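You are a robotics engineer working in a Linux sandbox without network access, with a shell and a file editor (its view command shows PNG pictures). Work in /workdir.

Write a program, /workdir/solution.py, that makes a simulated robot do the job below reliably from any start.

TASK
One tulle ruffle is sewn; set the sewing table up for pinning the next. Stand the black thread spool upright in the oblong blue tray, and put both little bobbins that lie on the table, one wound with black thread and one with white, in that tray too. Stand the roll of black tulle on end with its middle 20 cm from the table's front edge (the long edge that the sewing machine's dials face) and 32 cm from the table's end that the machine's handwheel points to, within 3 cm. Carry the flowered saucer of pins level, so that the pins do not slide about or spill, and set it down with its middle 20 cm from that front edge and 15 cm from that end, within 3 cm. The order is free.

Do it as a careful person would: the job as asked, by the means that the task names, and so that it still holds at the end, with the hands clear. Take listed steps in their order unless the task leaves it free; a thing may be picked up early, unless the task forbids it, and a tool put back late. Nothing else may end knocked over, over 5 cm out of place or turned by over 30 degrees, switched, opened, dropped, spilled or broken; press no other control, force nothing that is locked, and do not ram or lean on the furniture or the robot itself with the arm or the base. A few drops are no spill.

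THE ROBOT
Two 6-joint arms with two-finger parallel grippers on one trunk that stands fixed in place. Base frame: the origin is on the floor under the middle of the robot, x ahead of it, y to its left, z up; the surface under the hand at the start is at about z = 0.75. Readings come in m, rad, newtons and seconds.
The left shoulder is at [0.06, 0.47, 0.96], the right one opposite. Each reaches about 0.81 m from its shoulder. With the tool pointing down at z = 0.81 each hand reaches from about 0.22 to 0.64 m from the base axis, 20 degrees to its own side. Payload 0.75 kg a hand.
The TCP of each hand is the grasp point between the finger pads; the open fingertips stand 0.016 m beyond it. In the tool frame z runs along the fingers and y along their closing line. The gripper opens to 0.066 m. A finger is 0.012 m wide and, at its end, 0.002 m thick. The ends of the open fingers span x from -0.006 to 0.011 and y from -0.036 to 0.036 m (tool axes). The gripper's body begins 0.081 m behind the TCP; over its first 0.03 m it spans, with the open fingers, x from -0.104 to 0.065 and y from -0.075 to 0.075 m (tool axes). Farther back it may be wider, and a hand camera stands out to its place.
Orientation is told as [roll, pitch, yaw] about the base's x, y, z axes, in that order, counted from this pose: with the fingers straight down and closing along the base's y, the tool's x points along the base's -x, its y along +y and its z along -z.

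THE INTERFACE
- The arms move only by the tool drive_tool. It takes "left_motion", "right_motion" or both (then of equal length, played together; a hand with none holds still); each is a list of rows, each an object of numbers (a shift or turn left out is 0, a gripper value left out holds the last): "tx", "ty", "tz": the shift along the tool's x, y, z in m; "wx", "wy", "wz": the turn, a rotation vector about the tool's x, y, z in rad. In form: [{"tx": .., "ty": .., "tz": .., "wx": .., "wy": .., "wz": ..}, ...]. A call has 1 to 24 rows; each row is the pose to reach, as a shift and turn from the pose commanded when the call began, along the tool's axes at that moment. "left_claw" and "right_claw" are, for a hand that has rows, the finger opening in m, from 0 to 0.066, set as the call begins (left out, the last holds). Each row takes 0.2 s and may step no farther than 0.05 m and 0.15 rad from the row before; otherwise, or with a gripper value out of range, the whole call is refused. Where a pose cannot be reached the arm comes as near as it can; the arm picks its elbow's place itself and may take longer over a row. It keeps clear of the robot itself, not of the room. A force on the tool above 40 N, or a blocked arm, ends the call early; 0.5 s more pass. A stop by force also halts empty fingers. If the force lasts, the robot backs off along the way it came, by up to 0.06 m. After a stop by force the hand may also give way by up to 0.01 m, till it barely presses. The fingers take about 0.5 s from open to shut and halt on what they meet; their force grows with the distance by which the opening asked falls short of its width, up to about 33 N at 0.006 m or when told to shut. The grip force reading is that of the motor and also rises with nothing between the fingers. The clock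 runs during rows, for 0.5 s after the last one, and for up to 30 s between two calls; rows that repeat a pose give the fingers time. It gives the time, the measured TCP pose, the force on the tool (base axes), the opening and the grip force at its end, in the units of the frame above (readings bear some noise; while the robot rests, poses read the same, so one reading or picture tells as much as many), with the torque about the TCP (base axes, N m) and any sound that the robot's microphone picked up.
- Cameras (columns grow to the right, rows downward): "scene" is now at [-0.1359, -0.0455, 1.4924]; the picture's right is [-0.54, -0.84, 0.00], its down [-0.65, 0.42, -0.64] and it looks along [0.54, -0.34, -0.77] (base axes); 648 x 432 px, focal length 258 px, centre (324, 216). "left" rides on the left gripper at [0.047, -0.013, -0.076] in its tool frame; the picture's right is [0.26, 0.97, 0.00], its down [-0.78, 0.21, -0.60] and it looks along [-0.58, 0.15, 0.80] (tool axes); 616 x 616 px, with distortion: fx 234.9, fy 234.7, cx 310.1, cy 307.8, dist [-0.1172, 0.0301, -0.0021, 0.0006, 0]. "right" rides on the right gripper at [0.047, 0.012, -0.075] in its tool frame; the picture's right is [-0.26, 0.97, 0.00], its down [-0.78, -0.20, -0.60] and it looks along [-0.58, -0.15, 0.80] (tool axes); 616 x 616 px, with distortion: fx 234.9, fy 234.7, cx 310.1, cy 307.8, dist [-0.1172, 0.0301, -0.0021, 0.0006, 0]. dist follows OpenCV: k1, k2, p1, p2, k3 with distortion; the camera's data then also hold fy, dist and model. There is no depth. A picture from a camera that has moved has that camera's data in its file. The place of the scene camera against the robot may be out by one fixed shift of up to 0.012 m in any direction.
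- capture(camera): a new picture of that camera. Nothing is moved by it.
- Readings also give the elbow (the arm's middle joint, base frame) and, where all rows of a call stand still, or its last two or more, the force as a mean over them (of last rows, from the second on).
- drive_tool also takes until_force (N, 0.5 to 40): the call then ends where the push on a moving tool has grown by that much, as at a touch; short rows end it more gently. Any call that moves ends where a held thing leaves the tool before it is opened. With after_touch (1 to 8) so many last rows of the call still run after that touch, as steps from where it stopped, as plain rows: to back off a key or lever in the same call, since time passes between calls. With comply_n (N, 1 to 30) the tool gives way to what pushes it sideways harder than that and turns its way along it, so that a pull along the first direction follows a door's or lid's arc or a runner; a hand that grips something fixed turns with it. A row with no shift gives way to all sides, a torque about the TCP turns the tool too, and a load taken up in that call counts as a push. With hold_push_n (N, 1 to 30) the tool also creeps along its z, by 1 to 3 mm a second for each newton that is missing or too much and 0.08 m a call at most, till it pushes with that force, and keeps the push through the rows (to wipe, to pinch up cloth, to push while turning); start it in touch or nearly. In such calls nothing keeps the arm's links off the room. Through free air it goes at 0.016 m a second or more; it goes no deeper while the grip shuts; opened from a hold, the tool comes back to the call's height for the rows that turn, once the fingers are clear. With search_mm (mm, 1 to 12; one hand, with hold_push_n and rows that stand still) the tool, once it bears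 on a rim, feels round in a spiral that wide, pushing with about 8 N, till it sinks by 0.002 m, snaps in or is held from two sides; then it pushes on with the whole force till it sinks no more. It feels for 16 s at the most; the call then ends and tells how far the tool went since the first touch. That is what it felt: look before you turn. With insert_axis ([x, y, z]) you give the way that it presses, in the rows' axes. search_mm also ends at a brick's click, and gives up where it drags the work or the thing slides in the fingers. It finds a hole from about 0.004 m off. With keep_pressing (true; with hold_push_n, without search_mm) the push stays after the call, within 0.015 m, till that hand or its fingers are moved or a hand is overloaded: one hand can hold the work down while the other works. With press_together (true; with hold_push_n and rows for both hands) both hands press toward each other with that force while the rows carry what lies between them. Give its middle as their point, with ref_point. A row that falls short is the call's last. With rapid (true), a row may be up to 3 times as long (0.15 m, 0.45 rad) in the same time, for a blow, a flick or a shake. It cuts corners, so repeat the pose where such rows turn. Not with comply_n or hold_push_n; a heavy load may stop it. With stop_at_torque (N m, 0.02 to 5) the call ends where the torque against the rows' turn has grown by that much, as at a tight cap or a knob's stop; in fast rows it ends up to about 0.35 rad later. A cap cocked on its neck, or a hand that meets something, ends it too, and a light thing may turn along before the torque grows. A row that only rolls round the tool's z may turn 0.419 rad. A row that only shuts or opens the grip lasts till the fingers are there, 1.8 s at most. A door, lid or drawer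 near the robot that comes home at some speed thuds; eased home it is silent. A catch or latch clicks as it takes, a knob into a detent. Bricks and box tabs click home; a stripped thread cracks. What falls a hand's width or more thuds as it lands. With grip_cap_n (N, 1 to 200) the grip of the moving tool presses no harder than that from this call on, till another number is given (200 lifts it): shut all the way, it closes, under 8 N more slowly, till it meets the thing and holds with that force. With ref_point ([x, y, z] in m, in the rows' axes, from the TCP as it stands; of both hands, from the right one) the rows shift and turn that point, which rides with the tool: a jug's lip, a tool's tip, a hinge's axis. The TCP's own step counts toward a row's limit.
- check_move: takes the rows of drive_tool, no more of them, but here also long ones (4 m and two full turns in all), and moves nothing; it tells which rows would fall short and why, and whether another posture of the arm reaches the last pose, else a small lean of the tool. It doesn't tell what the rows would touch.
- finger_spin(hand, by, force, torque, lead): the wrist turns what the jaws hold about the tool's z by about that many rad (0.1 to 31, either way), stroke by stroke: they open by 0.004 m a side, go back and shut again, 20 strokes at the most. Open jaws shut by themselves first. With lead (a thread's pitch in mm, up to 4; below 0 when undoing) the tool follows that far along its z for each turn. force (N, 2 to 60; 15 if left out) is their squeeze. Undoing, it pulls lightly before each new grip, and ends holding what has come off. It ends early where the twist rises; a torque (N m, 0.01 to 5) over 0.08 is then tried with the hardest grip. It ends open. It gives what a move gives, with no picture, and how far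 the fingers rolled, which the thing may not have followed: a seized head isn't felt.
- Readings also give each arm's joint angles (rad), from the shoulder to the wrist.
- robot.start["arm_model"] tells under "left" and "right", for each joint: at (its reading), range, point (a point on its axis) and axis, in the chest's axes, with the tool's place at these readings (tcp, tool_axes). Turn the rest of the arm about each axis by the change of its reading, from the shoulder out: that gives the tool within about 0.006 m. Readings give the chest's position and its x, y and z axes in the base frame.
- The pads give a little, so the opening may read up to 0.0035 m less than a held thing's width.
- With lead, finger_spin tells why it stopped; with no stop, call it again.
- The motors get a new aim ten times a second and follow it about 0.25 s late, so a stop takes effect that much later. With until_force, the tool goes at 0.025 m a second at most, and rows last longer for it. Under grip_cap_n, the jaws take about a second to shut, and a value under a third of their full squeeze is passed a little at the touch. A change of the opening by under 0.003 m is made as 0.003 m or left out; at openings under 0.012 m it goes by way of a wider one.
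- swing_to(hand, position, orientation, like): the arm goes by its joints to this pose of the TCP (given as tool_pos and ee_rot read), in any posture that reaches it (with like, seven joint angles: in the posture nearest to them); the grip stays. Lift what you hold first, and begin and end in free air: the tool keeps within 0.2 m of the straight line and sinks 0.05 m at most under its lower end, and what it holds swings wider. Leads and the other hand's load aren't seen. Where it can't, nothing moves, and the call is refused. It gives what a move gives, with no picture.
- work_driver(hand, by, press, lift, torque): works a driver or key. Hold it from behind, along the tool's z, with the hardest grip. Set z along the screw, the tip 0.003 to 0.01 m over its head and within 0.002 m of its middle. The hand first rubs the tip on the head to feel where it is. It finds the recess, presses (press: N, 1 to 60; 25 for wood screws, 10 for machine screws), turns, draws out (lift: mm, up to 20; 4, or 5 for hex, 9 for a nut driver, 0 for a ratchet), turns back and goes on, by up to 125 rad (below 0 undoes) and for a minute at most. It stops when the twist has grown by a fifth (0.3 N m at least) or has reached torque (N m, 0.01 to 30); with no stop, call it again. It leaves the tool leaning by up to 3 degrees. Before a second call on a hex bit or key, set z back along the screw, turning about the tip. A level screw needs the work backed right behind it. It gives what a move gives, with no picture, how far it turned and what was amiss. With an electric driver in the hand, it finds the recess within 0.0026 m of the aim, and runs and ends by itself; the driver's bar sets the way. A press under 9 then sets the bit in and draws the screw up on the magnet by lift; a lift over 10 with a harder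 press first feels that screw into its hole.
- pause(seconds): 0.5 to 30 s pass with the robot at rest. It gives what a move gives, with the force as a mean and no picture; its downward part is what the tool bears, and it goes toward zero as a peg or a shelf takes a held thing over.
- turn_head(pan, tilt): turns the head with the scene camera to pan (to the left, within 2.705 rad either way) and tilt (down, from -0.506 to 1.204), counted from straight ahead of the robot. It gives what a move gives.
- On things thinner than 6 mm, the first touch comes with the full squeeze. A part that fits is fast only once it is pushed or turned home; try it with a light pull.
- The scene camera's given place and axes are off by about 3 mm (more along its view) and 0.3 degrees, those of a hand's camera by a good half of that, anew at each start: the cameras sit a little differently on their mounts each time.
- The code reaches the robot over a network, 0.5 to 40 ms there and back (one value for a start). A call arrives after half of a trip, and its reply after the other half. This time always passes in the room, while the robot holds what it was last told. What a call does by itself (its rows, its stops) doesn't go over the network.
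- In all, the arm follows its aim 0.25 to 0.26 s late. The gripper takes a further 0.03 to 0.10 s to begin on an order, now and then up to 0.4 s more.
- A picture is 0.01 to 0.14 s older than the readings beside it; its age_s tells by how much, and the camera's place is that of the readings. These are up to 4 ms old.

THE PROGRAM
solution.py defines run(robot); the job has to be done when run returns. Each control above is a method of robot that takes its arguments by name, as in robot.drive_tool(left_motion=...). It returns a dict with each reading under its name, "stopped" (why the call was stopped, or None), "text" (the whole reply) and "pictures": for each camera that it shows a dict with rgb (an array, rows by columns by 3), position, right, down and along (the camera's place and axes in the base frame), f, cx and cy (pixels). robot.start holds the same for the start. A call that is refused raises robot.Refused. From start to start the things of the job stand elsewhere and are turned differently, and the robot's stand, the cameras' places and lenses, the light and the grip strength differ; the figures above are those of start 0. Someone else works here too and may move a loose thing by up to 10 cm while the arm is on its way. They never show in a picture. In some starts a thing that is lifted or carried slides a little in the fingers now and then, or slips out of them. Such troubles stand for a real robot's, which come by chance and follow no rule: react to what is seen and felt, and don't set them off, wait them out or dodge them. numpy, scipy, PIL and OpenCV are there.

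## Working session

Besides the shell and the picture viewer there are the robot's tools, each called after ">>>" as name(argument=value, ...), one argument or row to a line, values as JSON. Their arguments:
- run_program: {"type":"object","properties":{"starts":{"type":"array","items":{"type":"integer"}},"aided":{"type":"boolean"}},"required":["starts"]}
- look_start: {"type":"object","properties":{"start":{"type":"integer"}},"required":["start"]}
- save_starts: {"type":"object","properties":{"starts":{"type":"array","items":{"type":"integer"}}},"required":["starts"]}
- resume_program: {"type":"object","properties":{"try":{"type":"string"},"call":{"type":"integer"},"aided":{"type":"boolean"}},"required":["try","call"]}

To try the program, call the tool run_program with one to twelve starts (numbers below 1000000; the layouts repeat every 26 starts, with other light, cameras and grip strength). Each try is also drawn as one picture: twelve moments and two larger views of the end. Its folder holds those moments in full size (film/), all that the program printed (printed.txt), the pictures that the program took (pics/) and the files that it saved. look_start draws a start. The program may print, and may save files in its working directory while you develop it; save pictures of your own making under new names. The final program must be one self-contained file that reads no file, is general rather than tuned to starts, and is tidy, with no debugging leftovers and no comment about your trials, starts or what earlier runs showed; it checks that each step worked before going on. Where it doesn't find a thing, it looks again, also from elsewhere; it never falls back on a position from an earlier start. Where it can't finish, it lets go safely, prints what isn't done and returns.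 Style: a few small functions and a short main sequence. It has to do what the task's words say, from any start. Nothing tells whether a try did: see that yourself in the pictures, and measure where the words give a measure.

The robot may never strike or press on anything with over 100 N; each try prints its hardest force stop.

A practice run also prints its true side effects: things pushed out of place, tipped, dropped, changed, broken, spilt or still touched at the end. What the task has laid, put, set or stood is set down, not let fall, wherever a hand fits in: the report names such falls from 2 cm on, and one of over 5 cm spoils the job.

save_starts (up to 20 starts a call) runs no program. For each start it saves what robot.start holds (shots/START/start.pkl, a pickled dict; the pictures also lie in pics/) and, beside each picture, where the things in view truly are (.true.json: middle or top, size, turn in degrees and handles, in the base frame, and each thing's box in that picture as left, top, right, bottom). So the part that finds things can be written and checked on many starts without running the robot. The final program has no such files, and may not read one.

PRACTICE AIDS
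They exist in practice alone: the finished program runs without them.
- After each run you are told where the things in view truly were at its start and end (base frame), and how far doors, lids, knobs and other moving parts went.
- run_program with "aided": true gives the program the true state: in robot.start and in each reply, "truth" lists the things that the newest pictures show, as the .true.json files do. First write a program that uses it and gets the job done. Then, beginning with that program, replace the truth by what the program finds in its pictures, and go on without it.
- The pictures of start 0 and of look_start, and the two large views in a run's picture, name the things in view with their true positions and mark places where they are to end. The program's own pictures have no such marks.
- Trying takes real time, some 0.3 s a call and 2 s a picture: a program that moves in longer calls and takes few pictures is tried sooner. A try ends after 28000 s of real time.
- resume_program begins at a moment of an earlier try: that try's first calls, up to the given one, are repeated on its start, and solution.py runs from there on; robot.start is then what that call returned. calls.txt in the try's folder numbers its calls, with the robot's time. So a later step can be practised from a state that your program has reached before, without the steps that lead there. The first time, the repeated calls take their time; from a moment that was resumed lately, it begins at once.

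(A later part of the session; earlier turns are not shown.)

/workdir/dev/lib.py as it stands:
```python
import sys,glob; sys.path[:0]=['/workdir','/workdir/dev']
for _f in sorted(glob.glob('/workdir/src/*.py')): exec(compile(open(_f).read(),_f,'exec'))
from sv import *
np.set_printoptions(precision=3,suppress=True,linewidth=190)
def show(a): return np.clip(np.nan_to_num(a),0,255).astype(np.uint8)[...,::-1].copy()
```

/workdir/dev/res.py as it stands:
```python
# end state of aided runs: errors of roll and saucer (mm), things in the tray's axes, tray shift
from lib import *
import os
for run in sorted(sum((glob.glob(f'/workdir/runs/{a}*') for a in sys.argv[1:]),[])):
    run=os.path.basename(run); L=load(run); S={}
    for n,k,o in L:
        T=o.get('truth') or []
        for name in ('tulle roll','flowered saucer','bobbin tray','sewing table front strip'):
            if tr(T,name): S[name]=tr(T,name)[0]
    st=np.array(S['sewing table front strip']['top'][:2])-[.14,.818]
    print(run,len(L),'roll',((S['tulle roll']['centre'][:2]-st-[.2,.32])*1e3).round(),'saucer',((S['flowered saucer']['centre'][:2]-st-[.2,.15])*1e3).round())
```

>>> run_program(
  starts=[64,65,66,67,68,69,70,72,73,74,75,76],
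  aided=true,
)

```text
start 64: the program ran to its end; ended at 308 s after 163 calls; force stops 0; side effects: none; picture: runs/019_start64/film.png
truly, at the start (base frame, m): thread spool middle [0.423, 0.261, 0.777], turned 139.0 degrees; bobbin tray top [0.267, 0.086, 0.752], turned -12.0 degrees; wound bobbin middle [0.433, -0.044, 0.756], turned -72.0 degrees; wound bobbin middle [0.373, 0.006, 0.756], turned 143.0 degrees; tulle roll middle [0.529, -0.253, 0.83], turned -47.0 degrees; sewing table front strip top [0.31, 0.348, 0.75], turned -90.0 degrees; flowered saucer middle [0.717, -0.309, 0.764], turned -50.0 degrees; bobbin tray middle [0.267, 0.086, 0.758], turned -12.0 degrees; thread spool middle [0.36, 0.298, 0.777], turned -90.0 degrees; gathered tulle ruffle middle [0.593, 0.02, 0.78], its own corners [[0.547, -0.068, 0.751], [0.554, 0.108, 0.786], [0.554, 0.118, 0.812], [0.546, -0.04, 0.816]], 44% lying open
truly, at the end (base frame, m): thread spool middle [0.26, 0.072, 0.781], turned 104.0 degrees; bobbin tray top [0.269, 0.082, 0.752], turned -11.0 degrees; wound bobbin middle [0.27, 0.105, 0.76], turned -14.0 degrees; wound bobbin middle [0.262, 0.042, 0.76], turned 63.0 degrees; tulle roll middle [0.374, -0.15, 0.83], turned -30.0 degrees; sewing table front strip top [0.31, 0.348, 0.75], turned -90.0 degrees; flowered saucer middle [0.375, -0.324, 0.764], turned -21.0 degrees; sewing pin middle [0.375, -0.321, 0.757], turned 114.0 degrees; thread spool middle [0.36, 0.298, 0.777], turned -90.0 degrees; sewing machine plug middle [0.5, -0.465, 0.668], turned 0.0 degrees
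truly, parts that move: stitch pattern dial turns from 0 (shut) to 180 (open) degrees: 0 at the start, 0 to 0 on the way, 0 at the end; stitch length dial turns from 0 (shut) to 180 (open) degrees: 60 at the start, 60 to 60 on the way, 60 at the end; speed slider slides from 22 (shut) to 44 (open) mm: 22 at the start, 22 to 22 on the way, 22 at the end; reverse lever slides from 0 (shut) to 12 (open) mm: -0 at the start, -0 to -0 on the way, -0 at the end; accessory drawer slides from 0 (shut) to 48 (open) mm: 0 at the start, 0 to 0 on the way, 0 at the end; starch spray trigger turns from 0 (shut) to 22 (open) degrees: -0 at the start, -0 to -0 on the way, -0 at the end; handwheel turns from 0 (shut) to 360 (open) degrees: -0 at the start, -0 to -0 on the way, -0 at the end; starch spray trigger turns from 0 (shut) to 22 (open) degrees: -0 at the start, -0 to -0 on the way, -0 at the end

start 65: the program ran to its end; ended at 393 s after 216 calls; force stops 0; side effects: none; picture: runs/019_start65/film.png
truly, at the start (base frame, m): thread spool middle [0.359, 0.196, 0.777], turned -61.0 degrees; bobbin tray top [0.359, 0.075, 0.752], turned 14.0 degrees; wound bobbin middle [0.379, -0.091, 0.756], turned 79.0 degrees; wound bobbin middle [0.243, 0.04, 0.756], turned 129.0 degrees; tulle roll middle [0.531, -0.212, 0.83], turned -14.0 degrees; sewing table front strip top [0.31, 0.398, 0.75], turned -90.0 degrees; flowered saucer middle [0.71, -0.277, 0.764], turned -135.0 degrees; bobbin tray middle [0.359, 0.075, 0.758], turned 14.0 degrees; gathered tulle ruffle middle [0.593, 0.071, 0.78], its own corners [[0.547, -0.017, 0.751], [0.554, 0.158, 0.786], [0.554, 0.168, 0.812], [0.546, 0.01, 0.816]], 44% lying open; thread spool middle [0.36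, 0.348, 0.777], turned -90.0 degrees
truly, at the end (base frame, m): thread spool middle [0.355, 0.074, 0.781], turned -100.0 degrees; bobbin tray top [0.359, 0.077, 0.752], turned 14.0 degrees; wound bobbin middle [0.369, 0.05, 0.76], turned 39.0 degrees; wound bobbin middle [0.352, 0.107, 0.76], turned 57.0 degrees; tulle roll middle [0.38, -0.1, 0.83], turned 4.0 degrees; sewing table front strip top [0.31, 0.398, 0.75], turned -90.0 degrees; flowered saucer middle [0.386, -0.275, 0.764], turned -108.0 degrees; thread spool middle [0.36, 0.348, 0.777], turned -90.0 degrees; sewing pin middle [0.379, -0.259, 0.757], turned 180.0 degrees; sewing machine plug middle [0.5, -0.415, 0.668], turned 0.0 degrees
truly, parts that move: stitch pattern dial turns from 0 (shut) to 180 (open) degrees: 0 at the start, 0 to 0 on the way, 0 at the end; stitch length dial turns from 0 (shut) to 180 (open) degrees: 60 at the start, 60 to 60 on the way, 60 at the end; starch spray trigger turns from 0 (shut) to 22 (open) degrees: -0 at the start, -0 to -0 on the way, -0 at the end; bobbin winder slides from 0 (shut) to 8 (open) mm: 0 at the start, 0 to 0 on the way, 0 at the end; handwheel turns from 0 (shut) to 360 (open) degrees: -0 at the start, -0 to -0 on the way, -0 at the end; starch spray trigger turns from 0 (shut) to 22 (open) degrees: -0 at the start, -0 to -0 on the way, -0 at the end; starch spray trigger turns from 0 (shut) to 22 (open) degrees: -0 at the start, -0 to -0 on the way, -0 at the end

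start 66: the program ran to its end; ended at 339 s after 186 calls; force stops 0; side effects: none; picture: runs/019_start66/film.png
truly, at the start (base frame, m): thread spool middle [0.302, 0.221, 0.777], turned -179.0 degrees; bobbin tray top [0.273, 0.05, 0.752], turned 19.0 degrees; wound bobbin middle [0.394, -0.052, 0.756], turned 63.0 degrees; wound bobbin middle [0.441, -0.007, 0.756], turned -107.0 degrees; tulle roll middle [0.534, -0.247, 0.83], turned -93.0 degrees; sewing table front strip top [0.31, 0.348, 0.75], turned -90.0 degrees; flowered saucer middle [0.706, -0.329, 0.764], turned 53.0 degrees; bobbin tray middle [0.273, 0.05, 0.758], turned 19.0 degrees; thread spool middle [0.36, 0.298, 0.777], turned -90.0 degrees; gathered tulle ruffle middle [0.593, 0.02, 0.78], its own corners [[0.547, -0.068, 0.751], [0.554, 0.108, 0.786], [0.554, 0.118, 0.812], [0.546, -0.04, 0.816]], 44% lying open
truly, at the end (base frame, m): thread spool middle [0.261, 0.037, 0.781], turned 168.0 degrees; bobbin tray top [0.27, 0.044, 0.752], turned 18.0 degrees; wound bobbin middle [0.28, 0.018, 0.76], turned 116.0 degrees; wound bobbin middle [0.271, 0.07, 0.76], turned 127.0 degrees; tulle roll middle [0.375, -0.149, 0.83], turned -78.0 degrees; sewing table front strip top [0.31, 0.348, 0.75], turned -90.0 degrees; flowered saucer middle [0.374, -0.328, 0.764], turned 83.0 degrees; thread spool middle [0.36, 0.298, 0.777], turned -90.0 degrees; sewing machine plug middle [0.5, -0.465, 0.668], turned 0.0 degrees
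truly, parts that move: stitch pattern dial turns from 0 (shut) to 180 (open) degrees: 0 at the start, 0 to 0 on the way, 0 at the end; stitch length dial turns from 0 (shut) to 180 (open) degrees: 60 at the start, 60 to 60 on the way, 60 at the end; reverse lever slides from 0 (shut) to 12 (open) mm: -0 at the start, -0 to -0 on the way, -0 at the end; accessory drawer slides from 0 (shut) to 48 (open) mm: 0 at the start, 0 to 0 on the way, 0 at the end; start stop button slides from 0 (shut) to 2 (open) mm: -0 at the start, -0 to -0 on the way, -0 at the end; starch spray trigger turns from 0 (shut) to 22 (open) degrees: -0 at the start, -0 to -0 on the way, -0 at the end; handwheel turns from 0 (shut) to 360 (open) degrees: -0 at the start, -0 to -0 on the way, -0 at the end; starch spray trigger turns from 0 (shut) to 22 (open) degrees: -0 at the start, -0 to -0 on the way, -0 at the end

start 67: the program ran to its end; ended at 344 s after 178 calls; force stops 0; side effects: none; picture: runs/019_start67/film.png
truly, at the start (base frame, m): thread spool middle [0.287, 0.18, 0.777], turned 163.0 degrees; bobbin tray top [0.27, 0.076, 0.752], turned -105.0 degrees; wound bobbin middle [0.385, -0.128, 0.756], turned -152.0 degrees; wound bobbin middle [0.308, -0.147, 0.756], turned -101.0 degrees; tulle roll middle [0.531, -0.277, 0.83], turned 138.0 degrees; sewing table front strip top [0.31, 0.348, 0.75], turned -90.0 degrees; flowered saucer middle [0.731, -0.345, 0.764], turned 13.0 degrees; bobbin tray middle [0.27, 0.076, 0.758], turned -105.0 degrees; gathered tulle ruffle middle [0.593, 0.021, 0.78], its own corners [[0.547, -0.067, 0.751], [0.554, 0.108, 0.786], [0.554, 0.118, 0.812], [0.546, -0.04, 0.816]], 44% lying open; thread spool middle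 [0.36, 0.298, 0.777], turned -90.0 degrees
truly, at the end (base frame, m): thread spool middle [0.267, 0.063, 0.781], turned 177.0 degrees; bobbin tray top [0.27, 0.076, 0.752], turned -105.0 degrees; wound bobbin middle [0.25, 0.084, 0.76], turned -99.0 degrees; wound bobbin middle [0.29, 0.077, 0.76], turned -90.0 degrees; tulle roll middle [0.371, -0.14, 0.83], turned 159.0 degrees; sewing table front strip top [0.31, 0.348, 0.75], turned -90.0 degrees; flowered saucer middle [0.377, -0.317, 0.764], turned 40.0 degrees; thread spool middle [0.36, 0.298, 0.777], turned -90.0 degrees; sewing machine plug middle [0.5, -0.465, 0.668], turned 0.0 degrees
truly, parts that move: stitch pattern dial turns from 0 (shut) to 180 (open) degrees: 0 at the start, 0 to 0 on the way, 0 at the end; stitch length dial turns from 0 (shut) to 180 (open) degrees: 60 at the start, 60 to 60 on the way, 60 at the end; handwheel turns from 0 (shut) to 360 (open) degrees: -0 at the start, -0 to -0 on the way, -0 at the end; starch spray trigger turns from 0 (shut) to 22 (open) degrees: -0 at the start, -0 to -0 on the way, -0 at the end; starch spray trigger turns from 0 (shut) to 22 (open) degrees: -0 at the start, -0 to -0 on the way, -0 at the end; starch spray trigger turns from 0 (shut) to 22 (open) degrees: -0 at the start, -0 to -0 on the way, -0 at the end; power switch turns from -14 (shut) to 14 (open) degrees: 14 at the start, 14 to 14 on the way, 14 at the end

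start 68: the program ran to its end; ended at 718 s after 373 calls; force stops 0; side effects: none; picture: runs/019_start68/film.png
truly, at the start (base frame, m): thread spool middle [0.339, 0.185, 0.777], turned 56.0 degrees; bobbin tray top [0.339, 0.084, 0.752], turned -93.0 degrees; wound bobbin middle [0.226, 0.08, 0.756], turned 5.0 degrees; wound bobbin middle [0.304, -0.006, 0.756], turned 176.0 degrees; tulle roll middle [0.53, -0.294, 0.83], turned 30.0 degrees; sewing table front strip top [0.26, 0.348, 0.75], turned -90.0 degrees; flowered saucer middle [0.731, -0.228, 0.764], turned -90.0 degrees; bobbin tray middle [0.339, 0.084, 0.758], turned -93.0 degrees; thread spool middle [0.31, 0.298, 0.777], turned -90.0 degrees; gathered tulle ruffle middle [0.543, 0.02, 0.78], its own corners [[0.497, -0.068, 0.751], [0.504, 0.108, 0.786], [0.504, 0.118, 0.812], [0.496, -0.04, 0.816]], 44% lying open; reverse lever middle [0.776, 0.111, 0.976], slid to -0.0 (shut 0.0, open 0.012); speed slider middle [0.78, 0.055, 0.959], slid to 0.022 (shut 0.022, open 0.044); start stop button middle [0.782, 0.183, 0.973], slid to -0.0 (shut 0.0, open 0.002)
truly, at the end (base frame, m): thread spool middle [0.358, 0.082, 0.781], turned 51.0 degrees; bobbin tray top [0.345, 0.086, 0.752], turned -93.0 degrees; wound bobbin middle [0.377, 0.098, 0.76], turned 53.0 degrees; wound bobbin middle [0.317, 0.084, 0.76], turned -168.0 degrees; tulle roll middle [0.316, -0.145, 0.83], turned 53.0 degrees; sewing table front strip top [0.26, 0.348, 0.75], turned -90.0 degrees; flowered saucer middle [0.731, -0.228, 0.764], turned -90.0 degrees; thread spool middle [0.31, 0.298, 0.777], turned -90.0 degrees; sewing machine plug middle [0.45, -0.465, 0.668], turned 0.0 degrees
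truly, parts that move: reverse lever slides from 0 (shut) to 12 (open) mm: -0 at the start, -0 to -0 on the way, -0 at the end; speed slider slides from 22 (shut) to 44 (open) mm: 22 at the start, 22 to 22 on the way, 22 at the end; start stop button slides from 0 (shut) to 2 (open) mm: -0 at the start, -0 to -0 on the way, -0 at the end; accessory drawer slides from 0 (shut) to 48 (open) mm: 0 at the start, 0 to 0 on the way, 0 at the end; stitch pattern dial turns from 0 (shut) to 180 (open) degrees: 0 at the start, 0 to 0 on the way, 0 at the end; stitch length dial turns from 0 (shut) to 180 (open) degrees: 60 at the start, 60 to 60 on the way, 60 at the end; power switch turns from -14 (shut) to 14 (open) degrees: 14 at the start, 14 to 14 on the way, 14 at the end; bobbin winder slides from 0 (shut) to 8 (open) mm: 0 at the start, 0 to 0 on the way, 0 at the end
#115 Setback: the bobbin is not where it was
#204 Setback: there is no way for the saucer
#216 Setback: there is no way for the saucer
#228 Setback: there is no way for the saucer
#240 Setback: there is no way for the saucer
#252 Setback: there is no way for the saucer
#264 Setback: there is no way for the saucer
#276 Setback: there is no way for the saucer
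#298 Setback: there is no way for the saucer
#310 Setback: there is no way for the saucer
#322 Setback: there is no way for the saucer
#334 Setback: there is no way for the saucer
#346 Setback: there is no way for the saucer
#358 Setback: there is no way for the saucer
#370 Setback: there is no way for the saucer
#373 Not done: saucer to its place

start 69: the program ran to its end; ended at 347 s after 195 calls; force stops 0; side effects: none; picture: runs/019_start69/film.png
truly, at the start (base frame, m): thread spool middle [0.258, 0.291, 0.777], turned 118.0 degrees; bobbin tray top [0.282, 0.16, 0.752], turned 46.0 degrees; wound bobbin middle [0.31, -0.022, 0.756], turned 25.0 degrees; wound bobbin middle [0.369, -0.08, 0.756], turned -136.0 degrees; tulle roll middle [0.528, -0.244, 0.83], turned -106.0 degrees; sewing table front strip top [0.26, 0.398, 0.75], turned -90.0 degrees; flowered saucer middle [0.679, -0.225, 0.764], turned -88.0 degrees; bobbin tray middle [0.282, 0.16, 0.758], turned 46.0 degrees; gathered tulle ruffle middle [0.543, 0.07, 0.78], its own corners [[0.497, -0.018, 0.751], [0.504, 0.158, 0.786], [0.504, 0.168, 0.812], [0.496, 0.01, 0.816]], 44% lying open; thread spool middle [0.31, 0.348, 0.777], turned -90.0 degrees; reverse lever middle [0.776, 0.161, 0.976], slid to -0.0 (shut 0.0, open 0.012)
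truly, at the end (base frame, m): thread spool middle [0.277, 0.148, 0.781], turned 108.0 degrees; bobbin tray top [0.278, 0.163, 0.752], turned 46.0 degrees; wound bobbin middle [0.302, 0.14, 0.76], turned 21.0 degrees; wound bobbin middle [0.274, 0.181, 0.76], turned 138.0 degrees; tulle roll middle [0.324, -0.094, 0.83], turned -74.0 degrees; sewing table front strip top [0.26, 0.398, 0.75], turned -90.0 degrees; flowered saucer middle [0.318, -0.28, 0.764], turned -71.0 degrees; thread spool middle [0.31, 0.348, 0.777], turned -90.0 degrees; sewing pin middle [0.307, -0.291, 0.757], turned -113.0 degrees; sewing pin middle [0.315, -0.296, 0.757], turned 61.0 degrees; sewing pin middle [0.311, -0.29, 0.757], turned -113.0 degrees; sewing pin middle [0.328, -0.29, 0.757], turned -101.0 degrees; sewing pin middle [0.336, -0.296, 0.757], turned 56.0 degrees; sewing pin middle [0.325, -0.284, 0.757], turned -107.0 degrees; sewing pin middle [0.306, -0.278, 0.757], turned -150.0 degrees; sewing pin middle [0.334, -0.285, 0.757], turned 70.0 degrees
truly, parts that move: reverse lever slides from 0 (shut) to 12 (open) mm: -0 at the start, -0 to -0 on the way, -0 at the end; stitch pattern dial turns from 0 (shut) to 180 (open) degrees: 0 at the start, 0 to 0 on the way, 0 at the end; stitch length dial turns from 0 (shut) to 180 (open) degrees: 60 at the start, 60 to 60 on the way, 60 at the end; power switch turns from -14 (shut) to 14 (open) degrees: 14 at the start, 14 to 14 on the way, 14 at the end; starch spray trigger turns from 0 (shut) to 22 (open) degrees: -0 at the start, -0 to -0 on the way, -0 at the end; handwheel turns from 0 (shut) to 360 (open) degrees: -0 at the start, -0 to -0 on the way, -0 at the end; starch spray trigger turns from 0 (shut) to 22 (open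) degrees: -0 at the start, -0 to -0 on the way, -0 at the end; starch spray trigger turns from 0 (shut) to 22 (open) degrees: -0 at the start, -0 to -0 on the way, -0 at the end

start 70: the program ran to its end; ended at 304 s after 174 calls; force stops 0; side effects: none; picture: runs/019_start70/film.png
truly, at the start (base frame, m): thread spool middle [0.236, 0.154, 0.777], turned 52.0 degrees; bobbin tray top [0.317, 0.129, 0.752], turned 172.0 degrees; wound bobbin middle [0.237, 0.092, 0.756], turned -37.0 degrees; wound bobbin middle [0.231, -0.02, 0.756], turned 120.0 degrees; tulle roll middle [0.476, -0.264, 0.83], turned 146.0 degrees; sewing table front strip top [0.26, 0.348, 0.75], turned -90.0 degrees; flowered saucer middle [0.667, -0.306, 0.764], turned -132.0 degrees; bobbin tray middle [0.317, 0.129, 0.758], turned 172.0 degrees; gathered tulle ruffle middle [0.543, 0.021, 0.78], its own corners [[0.497, -0.067, 0.751], [0.504, 0.108, 0.786], [0.504, 0.118, 0.812], [0.496, -0.04, 0.816]], 44% lying open; thread spool middle [0.31, 0.298, 0.777], turned -90.0 degrees; reverse lever middle [0.776, 0.111, 0.976], slid to -0.0 (shut 0.0, open 0.012); stitch length dial middle [0.773, -0.081, 0.971], turned to 60.0 degrees (shut 0.0, open 180.0); speed slider middle [0.78, 0.055, 0.959], slid to 0.022 (shut 0.022, open 0.044); stitch pattern dial middle [0.772, -0.084, 0.873], turned to 0.0 degrees (shut 0.0, open 180.0); start stop button middle [0.782, 0.183, 0.973], slid to -0.0 (shut 0.0, open 0.002)
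truly, at the end (base frame, m): thread spool middle [0.337, 0.125, 0.781], turned 60.0 degrees; bobbin tray top [0.325, 0.128, 0.752], turned 172.0 degrees; wound bobbin middle [0.326, 0.156, 0.76], turned -121.0 degrees; wound bobbin middle [0.32, 0.097, 0.76], turned -4.0 degrees; tulle roll middle [0.318, -0.153, 0.83], turned 158.0 degrees; sewing table front strip top [0.26, 0.348, 0.75], turned -90.0 degrees; flowered saucer middle [0.32, -0.32, 0.764], turned -88.0 degrees; sewing pin middle [0.307, -0.328, 0.757], turned -131.0 degrees; sewing pin middle [0.311, -0.328, 0.757], turned -131.0 degrees; sewing pin middle [0.31, -0.316, 0.757], turned -168.0 degrees; thread spool middle [0.31, 0.298, 0.777], turned -90.0 degrees; sewing pin middle [0.308, -0.308, 0.757], turned -161.0 degrees; sewing pin middle [0.315, -0.311, 0.757], turned 15.0 degrees; sewing pin middle [0.325, -0.299, 0.757], turned -34.0 degrees; sewing pin middle [0.336, -0.301, 0.757], turned 137.0 degrees; sewing machine plug middle [0.45, -0.465, 0.668], turned 0.0 degrees
truly, parts that move: reverse lever slides from 0 (shut) to 12 (open) mm: -0 at the start, -0 to -0 on the way, -0 at the end; stitch length dial turns from 0 (shut) to 180 (open) degrees: 60 at the start, 60 to 60 on the way, 60 at the end; speed slider slides from 22 (shut) to 44 (open) mm: 22 at the start, 22 to 22 on the way, 22 at the end; stitch pattern dial turns from 0 (shut) to 180 (open) degrees: 0 at the start, 0 to 0 on the way, 0 at the end; start stop button slides from 0 (shut) to 2 (open) mm: -0 at the start, -0 to -0 on the way, -0 at the end; accessory drawer slides from 0 (shut) to 48 (open) mm: 0 at the start, 0 to 0 on the way, 0 at the end; power switch turns from -14 (shut) to 14 (open) degrees: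 14 at the start, 14 to 14 on the way, 14 at the end; starch spray trigger turns from 0 (shut) to 22 (open) degrees: -0 at the start, -0 to -0 on the way, -0 at the end

start 72: the program ran to its end; ended at 1787 s after 814 calls; force stops 0; side effects: none; picture: runs/019_start72/film.png
truly, at the start (base frame, m): thread spool middle [0.361, 0.282, 0.777], turned -163.0 degrees; bobbin tray top [0.268, 0.146, 0.752], turned 55.0 degrees; wound bobbin middle [0.327, -0.021, 0.756], turned -56.0 degrees; wound bobbin middle [0.37, -0.021, 0.756], turned 113.0 degrees; tulle roll middle [0.539, -0.223, 0.83], turned -105.0 degrees; sewing table front strip top [0.31, 0.398, 0.75], turned -90.0 degrees; flowered saucer middle [0.718, -0.276, 0.764], turned 53.0 degrees; bobbin tray middle [0.268, 0.146, 0.758], turned 55.0 degrees; gathered tulle ruffle middle [0.593, 0.07, 0.78], its own corners [[0.547, -0.018, 0.751], [0.554, 0.158, 0.786], [0.554, 0.168, 0.812], [0.546, 0.01, 0.816]], 44% lying open; thread spool middle [0.36, 0.348, 0.777], turned -90.0 degrees
truly, at the end (base frame, m): thread spool middle [0.246, 0.165, 0.793], turned 171.0 degrees; bobbin tray top [0.261, 0.15, 0.752], turned 55.0 degrees; wound bobbin middle [0.286, 0.132, 0.76], turned -55.0 degrees; wound bobbin middle [0.25, 0.163, 0.76], turned 18.0 degrees; tulle roll middle [0.369, -0.103, 0.83], turned -78.0 degrees; sewing table front strip top [0.31, 0.398, 0.75], turned -90.0 degrees; flowered saucer middle [0.373, -0.278, 0.764], turned 85.0 degrees; thread spool middle [0.36, 0.348, 0.777], turned -90.0 degrees; sewing pin middle [0.354, -0.296, 0.757], turned -49.0 degrees; sewing pin middle [0.376, -0.29, 0.757], turned -172.0 degrees; sewing pin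 middle [0.36, -0.269, 0.757], turned -136.0 degrees; sewing pin middle [0.363, -0.259, 0.757], turned -150.0 degrees
truly, parts that move: stitch pattern dial turns from 0 (shut) to 180 (open) degrees: 0 at the start, 0 to 0 on the way, 0 at the end; stitch length dial turns from 0 (shut) to 180 (open) degrees: 60 at the start, 60 to 60 on the way, 60 at the end; power switch turns from -14 (shut) to 14 (open) degrees: 14 at the start, 14 to 14 on the way, 14 at the end; bobbin winder slides from 0 (shut) to 8 (open) mm: 0 at the start, 0 to 0 on the way, 0 at the end; reverse lever slides from 0 (shut) to 12 (open) mm: -0 at the start, -0 to -0 on the way, -0 at the end; start stop button slides from 0 (shut) to 2 (open) mm: -0 at the start, -0 to -0 on the way, -0 at the end; accessory drawer slides from 0 (shut) to 48 (open) mm: 0 at the start, 0 to 0 on the way, 0 at the end; speed slider slides from 22 (shut) to 44 (open) mm: 22 at the start, 22 to 22 on the way, 22 at the end
#135 Setback: no bobbin was found for the tray
#175 Setback: no bobbin was found for the tray
#215 Setback: no bobbin was found for the tray
#255 Setback: no bobbin was found for the tray
#291 Setback: the bobbin is not where it was
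#333 Setback: no bobbin was found for the tray
#373 Setback: no bobbin was found for the tray
#480 Setback: no bobbin was found for the tray
#520 Setback: no bobbin was found for the tray
#571 Setback: no bobbin was found for the tray
#611 Setback: no bobbin was found for the tray
#651 Setback: no bobbin was found for the tray
#691 Setback: no bobbin was found for the tray
#731 Setback: no bobbin was found for the tray
#771 Setback: no bobbin was found for the tray
#811 Setback: no bobbin was found for the tray
#814 Not done: bobbins and spool into the tray

start 73: the program ran to its end; ended at 325 s after 181 calls; force stops 0; side effects: none; picture: runs/019_start73/film.png
truly, at the start (base frame, m): thread spool middle [0.275, 0.16, 0.777], turned -129.0 degrees; bobbin tray top [0.278, 0.058, 0.752], turned -95.0 degrees; wound bobbin middle [0.291, -0.013, 0.756], turned 177.0 degrees; wound bobbin middle [0.27, -0.079, 0.756], turned -2.0 degrees; tulle roll middle [0.561, -0.295, 0.83], turned -43.0 degrees; sewing table front strip top [0.26, 0.348, 0.75], turned -90.0 degrees; flowered saucer middle [0.731, -0.228, 0.764], turned -90.0 degrees; bobbin tray middle [0.278, 0.058, 0.758], turned -95.0 degrees; thread spool middle [0.31, 0.298, 0.777], turned -90.0 degrees; gathered tulle ruffle middle [0.543, 0.02, 0.78], its own corners [[0.497, -0.068, 0.751], [0.504, 0.108, 0.786], [0.504, 0.118, 0.812], [0.496, -0.04, 0.816]], 44% lying open
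truly, at the end (base frame, m): thread spool middle [0.277, 0.054, 0.781], turned -112.0 degrees; bobbin tray top [0.278, 0.063, 0.752], turned -95.0 degrees; wound bobbin middle [0.307, 0.06, 0.76], turned 118.0 degrees; wound bobbin middle [0.257, 0.078, 0.76], turned -9.0 degrees; tulle roll middle [0.338, -0.146, 0.83], turned -18.0 degrees; sewing table front strip top [0.26, 0.348, 0.75], turned -90.0 degrees; flowered saucer middle [0.325, -0.313, 0.764], turned -61.0 degrees; sewing pin middle [0.317, -0.325, 0.757], turned -104.0 degrees; sewing pin middle [0.325, -0.329, 0.757], turned 70.0 degrees; sewing pin middle [0.321, -0.323, 0.757], turned -104.0 degrees; thread spool middle [0.31, 0.298, 0.777], turned -90.0 degrees; sewing pin middle [0.337, -0.321, 0.757], turned -92.0 degrees; sewing pin middle [0.314, -0.313, 0.757], turned -141.0 degrees; sewing pin middle [0.346, -0.325, 0.757], turned 65.0 degrees; sewing pin middle [0.333, -0.315, 0.757], turned -98.0 degrees; sewing pin middle [0.31, -0.307, 0.757], turned -134.0 degrees
truly, parts that move: starch spray trigger turns from 0 (shut) to 22 (open) degrees: -0 at the start, -0 to -0 on the way, -0 at the end; stitch length dial turns from 0 (shut) to 180 (open) degrees: 60 at the start, 60 to 60 on the way, 60 at the end; handwheel turns from 0 (shut) to 360 (open) degrees: -0 at the start, -0 to -0 on the way, -0 at the end; stitch pattern dial turns from 0 (shut) to 180 (open) degrees: 0 at the start, 0 to 0 on the way, 0 at the end; starch spray trigger turns from 0 (shut) to 22 (open) degrees: -0 at the start, -0 to -0 on the way, -0 at the end; starch spray trigger turns from 0 (shut) to 22 (open) degrees: -0 at the start, -0 to -0 on the way, -0 at the end; power switch turns from -14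 (shut) to 14 (open) degrees: 14 at the start, 14 to 14 on the way, 14 at the end

start 74: the program ran to its end; ended at 398 s after 218 calls; force stops 0; side effects: none; picture: runs/019_start74/film.png
truly, at the start (base frame, m): thread spool middle [0.403, 0.283, 0.777], turned 12.0 degrees; bobbin tray top [0.36, 0.14, 0.752], turned -62.0 degrees; wound bobbin middle [0.434, -0.042, 0.756], turned -171.0 degrees; wound bobbin middle [0.252, 0.105, 0.756], turned -23.0 degrees; tulle roll middle [0.561, -0.244, 0.83], turned -62.0 degrees; sewing table front strip top [0.31, 0.398, 0.75], turned -90.0 degrees; flowered saucer middle [0.723, -0.244, 0.764], turned 97.0 degrees; bobbin tray middle [0.36, 0.14, 0.758], turned -62.0 degrees; thread spool middle [0.36, 0.348, 0.777], turned -90.0 degrees; gathered tulle ruffle middle [0.593, 0.07, 0.78], its own corners [[0.547, -0.018, 0.751], [0.554, 0.158, 0.786], [0.554, 0.168, 0.812], [0.546, 0.01, 0.816]], 44% lying open
truly, at the end (base frame, m): thread spool middle [0.335, 0.13, 0.781], turned 3.0 degrees; wound bobbin middle [0.383, 0.134, 0.76], turned -133.0 degrees; wound bobbin middle [0.373, 0.163, 0.76], turned -79.0 degrees; tulle roll middle [0.373, -0.103, 0.83], turned -39.0 degrees; sewing table front strip top [0.31, 0.398, 0.75], turned -90.0 degrees; flowered saucer middle [0.379, -0.272, 0.764], turned 109.0 degrees; thread spool middle [0.36, 0.348, 0.777], turned -90.0 degrees; sewing pin middle [0.369, -0.295, 0.757], turned -26.0 degrees; sewing pin middle [0.38, -0.294, 0.757], turned 163.0 degrees; sewing pin middle [0.376, -0.273, 0.757], turned -116.0 degrees; sewing pin middle [0.363, -0.267, 0.757], turned -112.0 degrees; sewing pin middle [0.372, -0.268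, 0.757], turned 71.0 degrees; sewing pin middle [0.362, -0.255, 0.757], turned -126.0 degrees; sewing pin middle [0.369, -0.261, 0.757], turned 77.0 degrees; sewing pin middle [0.381, -0.256, 0.757], turned -119.0 degrees; sewing pin middle [0.389, -0.261, 0.757], turned 67.0 degrees
truly, parts that move: stitch pattern dial turns from 0 (shut) to 180 (open) degrees: 0 at the start, 0 to 0 on the way, 0 at the end; stitch length dial turns from 0 (shut) to 180 (open) degrees: 60 at the start, 60 to 60 on the way, 60 at the end; power switch turns from -14 (shut) to 14 (open) degrees: 14 at the start, 14 to 14 on the way, 14 at the end; accessory drawer slides from 0 (shut) to 48 (open) mm: 0 at the start, 0 to 0 on the way, 0 at the end; bobbin winder slides from 0 (shut) to 8 (open) mm: 0 at the start, 0 to 0 on the way, 0 at the end; reverse lever slides from 0 (shut) to 12 (open) mm: -0 at the start, -0 to -0 on the way, -0 at the end; start stop button slides from 0 (shut) to 2 (open) mm: -0 at the start, -0 to -0 on the way, -0 at the end; thread tension wheel turns from -50 (shut) to 50 (open) degrees: -0 at the start, -0 to -0 on the way, -0 at the end

start 75: the program ran to its end; ended at 343 s after 197 calls; force stops 0; side effects: none; picture: runs/019_start75/film.png
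truly, at the start (base frame, m): thread spool middle [0.433, 0.193, 0.777], turned 14.0 degrees; bobbin tray top [0.36, 0.036, 0.752], turned 90.0 degrees; wound bobbin middle [0.353, -0.195, 0.756], turned 108.0 degrees; wound bobbin middle [0.375, -0.038, 0.756], turned -171.0 degrees; tulle roll middle [0.526, -0.355, 0.83], turned 116.0 degrees; sewing table front strip top [0.31, 0.298, 0.75], turned -90.0 degrees; flowered saucer middle [0.727, -0.341, 0.764], turned -168.0 degrees; bobbin tray middle [0.36, 0.036, 0.758], turned 90.0 degrees; thread spool middle [0.36, 0.248, 0.777], turned -90.0 degrees; gathered tulle ruffle middle [0.593, -0.03, 0.78], its own corners [[0.547, -0.118, 0.751], [0.554, 0.058, 0.786], [0.554, 0.068, 0.812], [0.546, -0.09, 0.816]], 44% lying open
truly, at the end (base frame, m): thread spool middle [0.362, 0.05, 0.781], turned 28.0 degrees; bobbin tray top [0.357, 0.035, 0.752], turned 89.0 degrees; wound bobbin middle [0.374, 0.025, 0.76], turned 147.0 degrees; wound bobbin middle [0.334, 0.031, 0.76], turned -159.0 degrees; tulle roll middle [0.374, -0.196, 0.83], turned 132.0 degrees; sewing table front strip top [0.31, 0.298, 0.75], turned -90.0 degrees; flowered saucer middle [0.368, -0.381, 0.764], turned -135.0 degrees; thread spool middle [0.36, 0.248, 0.777], turned -90.0 degrees
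truly, parts that move: accessory drawer slides from 0 (shut) to 48 (open) mm: 0 at the start, 0 to 0 on the way, 0 at the end; start stop button slides from 0 (shut) to 2 (open) mm: -0 at the start, -0 to -0 on the way, -0 at the end; reverse lever slides from 0 (shut) to 12 (open) mm: -0 at the start, -0 to -0 on the way, -0 at the end; bobbin cover slides from 0 (shut) to 34 (open) mm: 0 at the start, 0 to 0 on the way, 0 at the end; starch spray trigger turns from 0 (shut) to 22 (open) degrees: -0 at the start, -0 to -0 on the way, -0 at the end; stitch length dial turns from 0 (shut) to 180 (open) degrees: 60 at the start, 60 to 60 on the way, 60 at the end; stitch pattern dial turns from 0 (shut) to 180 (open) degrees: 0 at the start, 0 to 0 on the way, 0 at the end; handwheel turns from 0 (shut) to 360 (open) degrees: -0 at the start, -0 to -0 on the way, -0 at the end
#131 Setback: the saucer is not where it was
#146 Setback: there is no way for the saucer

start 76: the program ran to its end; ended at 241 s after 140 calls; force stops 0; side effects: none; picture: runs/019_start76/film.png
truly, at the start (base frame, m): thread spool middle [0.39, 0.138, 0.777], turned 118.0 degrees; bobbin tray top [0.289, 0.027, 0.752], turned 145.0 degrees; wound bobbin middle [0.355, -0.145, 0.756], turned 159.0 degrees; wound bobbin middle [0.268, -0.144, 0.756], turned 27.0 degrees; tulle roll middle [0.553, -0.303, 0.83], turned -126.0 degrees; sewing table front strip top [0.31, 0.298, 0.75], turned -90.0 degrees; flowered saucer middle [0.734, -0.347, 0.764], turned 170.0 degrees; bobbin tray middle [0.289, 0.027, 0.758], turned 145.0 degrees; gathered tulle ruffle middle [0.593, -0.029, 0.78], its own corners [[0.547, -0.117, 0.751], [0.554, 0.058, 0.786], [0.554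, 0.068, 0.812], [0.546, -0.09, 0.816]], 44% lying open; thread spool middle [0.36, 0.248, 0.777], turned -90.0 degrees
truly, at the end (base frame, m): thread spool middle [0.281, 0.031, 0.781], turned 74.0 degrees; bobbin tray top [0.289, 0.027, 0.752], turned 145.0 degrees; wound bobbin middle [0.305, 0.052, 0.76], turned -148.0 degrees; wound bobbin middle [0.269, 0.002, 0.76], turned 77.0 degrees; tulle roll middle [0.553, -0.303, 0.83], turned -126.0 degrees; sewing table front strip top [0.31, 0.298, 0.75], turned -90.0 degrees; flowered saucer middle [0.734, -0.347, 0.764], turned 170.0 degrees; thread spool middle [0.36, 0.248, 0.777], turned -90.0 degrees
truly, parts that move: accessory drawer slides from 0 (shut) to 48 (open) mm: 0 at the start, 0 to 0 on the way, 0 at the end
#106 Setback: no hand gets the roll to its place
#107 Setback: no hand gets the roll to its place
#108 Setback: no hand gets the roll to its place
#109 Setback: no hand gets the roll to its place
#110 Setback: no hand gets the roll to its place
#111 Setback: no hand gets the roll to its place
#112 Setback: no hand gets the roll to its place
#113 Setback: there is no way for the saucer
#114 Setback: there is no way for the saucer
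#115 Setback: there is no way for the saucer
#116 Setback: there is no way for the saucer
#117 Setback: there is no way for the saucer
#118 Setback: there is no way for the saucer
#119 Setback: there is no way for the saucer
#127 Setback: no hand gets the roll to its place
#128 Setback: no hand gets the roll to its place
#129 Setback: no hand gets the roll to its place
#130 Setback: no hand gets the roll to its place
#131 Setback: no hand gets the roll to its place
#132 Setback: no hand gets the roll to its place
#133 Setback: no hand gets the roll to its place
#134 Setback: there is no way for the saucer
#135 Setback: there is no way for the saucer
#136 Setback: there is no way for the saucer
#137 Setback: there is no way for the saucer
#138 Setback: there is no way for the saucer
#139 Setback: there is no way for the saucer
#140 Setback: there is no way for the saucer
#140 Not done: roll to its place
#140 Not done: saucer to its place
```

```bash
cd /workdir; python3 dev/res.py 019; echo; grep -n "" runs/019_start68/trace.txt | sed -n '/#10[0-9]/,/#21[0-9]/p' | cut -d: -f2- | cut -c1-190 | grep -v "look r\|find_roll" | tail -32; echo; grep "" runs/019_start76/trace.txt | grep "corner\|survey\|plan_tr" | head -8| cut -c1-200; echo; sed -n '/#12[0-9]/,/#15[0-9]/p' runs/019_start75/trace.txt | cut -c1-200
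```

```text
019_start64 164 roll [ 4. -0.] saucer [ 5. -4.]
019_start65 217 roll [10. -0.] saucer [16. -5.]
019_start66 187 roll [5. 1.] saucer [ 4. -8.]
019_start67 179 roll [ 1. 10.] saucer [7. 3.]
019_start68 374 roll [-4.  5.] saucer [411.  92.]
019_start69 196 roll [4. 6.] saucer [ -2. -10.]
019_start70 175 roll [-2. -3.] saucer [ 0. -0.]
019_start72 815 roll [-1. -3.] saucer [ 3. -8.]
019_start73 182 roll [18.  4.] saucer [5. 7.]
019_start74 219 roll [ 3. -3.] saucer [ 9. -2.]
019_start75 198 roll [4. 4.] saucer [ -2. -11.]
019_start76 141 roll [ 183. -103.] saucer [364.  23.]

#121 look l tcp[387 100 880] tray [347  88 750]e[ 6 -1  0] | sY[322 296 800]e[12 -2 -5] | in b[  4 -29  10] s[ 0 12 54]
#123 look l tcp[366  64 881] tray [347  85 750]e[ 6 -4  0] | b[218  -7 754]e[ 3  0 -8] | in b[  5 -28  10] s[ 2 12 55]
#125 look l tcp[400  69 880] tray [349  87 750]e[ 8 -2  0] |  | in b[  4 -29   9] s[ 1 11 54]
#137-136 plan_transfer bobbin left h-180 l8 c5.3 tot17.8 end[373 101 766]
#137-136 plan_transfer bobbin right h-1 l-16 c3.1 tot4.5 end[300   0 762]
#137-136 plan_transfer bobbin left h-63 l8 c0.6 tot13.2 end[373 101 766]
#143 look l tcp[214  -6 834] tray None | b[212 -13 758]e[-3 -6 -4] | in 
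#145 look l tcp[209 -14 789] tray None | b[211 -12 756]e[-4 -5 -6] | in 
#147 look l tcp[207 -12 764] tray None | b[210 -12 757]e[-5 -5 -5] | in 
#137-148 pick_up w0.0200 top[5 0 7] tcp[206 -12 764]
#150-149 put_stance h-125 c12.4 pos[371  98 773]
#153 look l tcp[373 100 798] tray [340  83 750]e[-1 -6  0] |  | in 
#154-153 measure_load w0.0199 top[5 0 9] e[-3 -6 -5]T2
#155-161 lower off[ 2 -2 -6]
#167 look l tcp[359  76 880] tray [350  83 750]e[ 5 -3  0] |  | in b[  4 -27  12] s[ 4 12 56]
#169 look l tcp[393  96 881] tray [351  85 750]e[ 6 -1  0] | sY[322 296 800]e[12 -2 -5] | in b[  4 -29  10] s[ 3 11 55]
#171 look l tcp[369  62 879] tray [351  82 750]e[ 6 -4  0] |  | in b[  5 -29  10] b[-12  30  12] s[ 4 11 55]
#172-175 survey roll [ 522 -290  910]e[-8  4  0] saucer [ 724 -223  778]e[-7  5  0] tray [351  82 750]
#176-175 plan_transfer roll right h-39 l0 c0.2 tot0.4 end[ 316 -148  910]
#176-183 pick_up w0.0252 top[  6  28 -11] tcp[ 519 -323  896]
#185-184 put_stance h-10 c0.2 pos[ 327 -184  899]
#187-191 lower off[ 0  0 -2]
#194-195 survey roll [ 310 -142  910]e[-6  3  0] saucer [ 724 -223  778]e[-7  5  0] tray [351  82 750]
#196-196 survey roll [ 310 -142  910]e[-6  3  0] saucer [ 724 -223  778]e[-7  5  0] tray [351  82 750]
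#197-196 saucer_headings [60. 90.]
#201-200 find_saucer [ 733 -226  779]e[2 2 1] n[ 0.3 -1.6] 0.92
#203-202 follow_saucer [ 734 -227  779]e[3 1 1] n[ 0.3 -1.5] 0.86
#205-204 follow_saucer [ 734 -227  778]e[3 1 0] n[ 0.4 -1.4] 0.77
#204 Setback: there is no way for the saucer
#208-208 survey roll [ 310 -142  910]e[-6  3  0] saucer [ 724 -223  778]e[-7  5  0] tray [351  82 750]
#209-208 saucer_headings [60. 90.]
#213-212 find_saucer [ 734 -226  779]e[3 2 1] n[ 0.3 -1.5] 0.91

#3-4 survey roll [ 548 -302  910]e[-5  1  0] saucer [ 944 -410  778]e[210 -63   0] tray [290  29 750]
#3-8 find_corner [ 166 -520  750] 0.0 e[-4  0  0]
#18-17 plan_transfer bobbin right h9 l0 c0.1 tot2.2 end[264  -8 766]
#45-44 plan_transfer bobbin right h-1 l8 c0.3 tot4.5 end[305  44 766]
#71-70 plan_transfer spool left h-22 l0 c0.0 tot2.4 end[280  25 809]
#103-106 survey roll [ 548 -302  910]e[-5  1  0] saucer [ 731 -346  778]e[-3  1  0] tray [281  20 750]
#107-107 survey roll [ 548 -302  910]e[-5  1  0] saucer [ 731 -346  778]e[-3  1  0] tray [281  20 750]
#108-108 survey roll [ 548 -302  910]e[-5  1  0] saucer [ 732 -346  778]e[-2  1  0] tray [281  20 750]

#125-126 survey roll [ 374 -192  910]e[0 4 0] saucer [ 727 -336  778]e[0 5 0] tray [356  43 750]
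#127-127 survey roll [ 376 -192  910]e[2 4 0] saucer [ 727 -336  778]e[0 5 0] tray [356  43 750]
#128-127 saucer_headings [45. 75.]
#132-131 find_saucer [ 766 -316  764]e[ 39  25 -14] n[-6.3 -8.8] 0.53
#131 Setback: the saucer is not where it was
#134-134 survey roll [ 376 -192  910]e[2 4 0] saucer [ 727 -336  778]e[0 5 0] tray [356  43 750]
#135-134 saucer_headings [60. 75.]
#139-138 find_saucer [ 735 -349  795]e[ 8 -8 17] n[ 0.9 -5.3] 0.89
#141-140 find_saucer [ 734 -347  799]e[ 7 -6 21] n[ 0.9 -5.5] 0.96
#143-142 follow_saucer [ 736 -352  796]e[  9 -11  18] n[ 1.  -5.5] 0.84
#145-144 follow_saucer [ 736 -351  796]e[  9 -10  18] n[ 0.9 -5.4] 0.84
#147-146 follow_saucer [ 734 -352  793]e[  7 -11  15] n[ 1.1 -5.3] 0.73
#146 Setback: there is no way for the saucer
#150-150 survey roll [ 374 -192  910]e[0 4 0] saucer [ 727 -336  778]e[0 5 0] tray [356  43 750]
```

```bash
cd /workdir && sed -n '1,/#11[0-9]/p' runs/019_start72/trace.txt | cut -c1-200
```

```text
#3-4 survey roll [ 542 -230  910]e[ 3 -7  0] saucer [ 722 -283  778]e[ 4 -7  0] tray [271 144 750]
#3-8 find_corner [ 174 -430  750] 0.0 e[  4 -10   0]
#10 look l tcp[310 220 950] tray [262 155 750]e[-6  9  0] | b[323 -10 763]e[-4 11  1] b[364  -8 763]e[-6 13  1] sK[354 287 808]e[-7  5  3] sY[353 351 809]e[-7  3  5] | in 
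#13 look r tcp[ 310 -183  950] tray None | b[330 -24 765]e[ 3 -3  3] b[372 -25 767]e[ 2 -4  5] | in 
#16 look l tcp[284 151 878] tray [265 151 750]e[-3  5  0] |  | in 
#17-16 plan_transfer bobbin left h-37 l8 c1.8 tot4.1 end[290 135 766]
#20 look l tcp[333 -25 835] tray None | b[327 -14 764]e[0 7 2] b[370 -14 763]e[0 7 1] | in 
#22 look l tcp[331 -16 793] tray None | b[329 -15 762]e[2 6 0] | in 
#24 look l tcp[333 -17 772] tray None | b[330 -15 762]e[3 6 0] b[385 -19 750]e[ 15   2 -12] | in 
#17-25 pick_up w0.0189 top[5 0 9] tcp[334 -17 772]
#27-26 put_stance h-33 c1.9 pos[293 132 776]
#30 look l tcp[292 132 801] tray [270 152 750]e[2 6 0] |  | in 
#31-30 measure_load w0.0189 top[ 4  1 11] e[ 4  6 -1]
#32-35 lower off[ 1 -1 -1]
#41 look l tcp[290 146 881] tray [264 151 750]e[-4  5  0] | sK[356 283 807]e[-5  1  3] | in b[  0 -30  17]
#42-41 plan_transfer bobbin left h-44 l16 c2.2 tot7.2 end[252 171 766]
#42-41 plan_transfer bobbin right h54 l8 c1.2 tot1.5 end[300   0 762]
#42-41 plan_transfer bobbin left h45 l-8 c0.9 tot3.5 end[239 168 766]
#45 look l tcp[385 -18 834] tray None | b[371 -15 764]e[1 6 2] | in 
#47 look l tcp[374 -17 796] tray None | b[373 -15 762]e[3 6 0] | in 
#49 look l tcp[373 -15 770] tray None | b[374 -15 762]e[4 6 0] | in 
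#42-50 pick_up w0.0186 top[2 0 7] tcp[374 -15 769]
#52-51 put_stance h-129 c5.8 pos[253 167 774]
#56 look l tcp[251 168 797] tray [268 142 750]e[ 0 -4  0] |  | in b[  2 -27  17]
#57-56 measure_load w0.0186 top[0 1 9] e[ 0 -2  2]T3
#58-63 lower off[ 0 -1 -2]
#69 look l tcp[287 137 880] tray [258 157 750]e[-3  7  0] | sK[357 283 807]e[-4  1  2] | in b[ 3 13 20] b[ -2 -32  18]
#70-69 plan_transfer spool left h-20 l0 c0.0 tot8.3 end[259 142 809]
#70-69 plan_transfer spool left h-20 l0 c0.0 tot0.4 end[300  40 805]
#70-69 plan_transfer spool left h-25 l0 c0.1 tot8.3 end[259 142 809]
#72 look l tcp[363 283 879] tray None | sK[359 284 807]e[-2  2  2] sY[358 349 807]e[-2  1  2] | in 
#74 look l tcp[364 282 833] tray None | sK[360 285 806]e[-1  3  1] sY[359 350 806]e[-1  2  2] | in 
#76 look l tcp[365 284 794] tray None | sK[362 285 806]e[1 3 1] sY[361 351 805]e[1 3 1] | in 
#78 look l tcp[368 282 789] tray None | sK[362 285 805]e[1 3 1] sY[362 351 805]e[2 3 1] | in 
#70-79 pick_up w0.0258 top[  8   0 -16] tcp[369 281 789]
#81-80 put_stance h-34 c8.3 pos[254 163 793]
#84 look l tcp[256 163 816] tray [261 157 750]e[0 7 0] |  | in 
#85-84 measure_load w0.0258 top[  7   0 -17] e[3 4 1]
#86-91 lower off[ 0  1 -7]
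#97 look l tcp[280 151 882] tray [258 156 750]e[-3  6  0] |  | in b[  0 -31  17] s[ 3 18 73]
#99 look l tcp[302 171 879] tray [258 156 750]e[-3  6  0] |  | in b[  0 -31  18] s[ 3 18 73]
#101 look l tcp[276 131 880] tray [259 155 750]e[-2  5  0] |  | in b[  0 -30  18] s[ 3 19 73]
#103 look l tcp[310 140 880] tray [258 156 750]e[-3  6  0] |  | in b[  0 -32  18] s[ 3 18 74]
#107 look r tcp[250 125 881] tray [262 151 750]e[1 1 0] |  | in b[  0 -29  14] s[-1 21 69]
#109 look r tcp[232 129 880] tray [261 153 750]e[0 3 0] |  | in b[  0 -31  14] s[-1 20 69]
#111 look r tcp[256 140 879] tray [261 152 750]e[0 2 0] |  | in b[  1 -30  14] s[-1 20 69]
```

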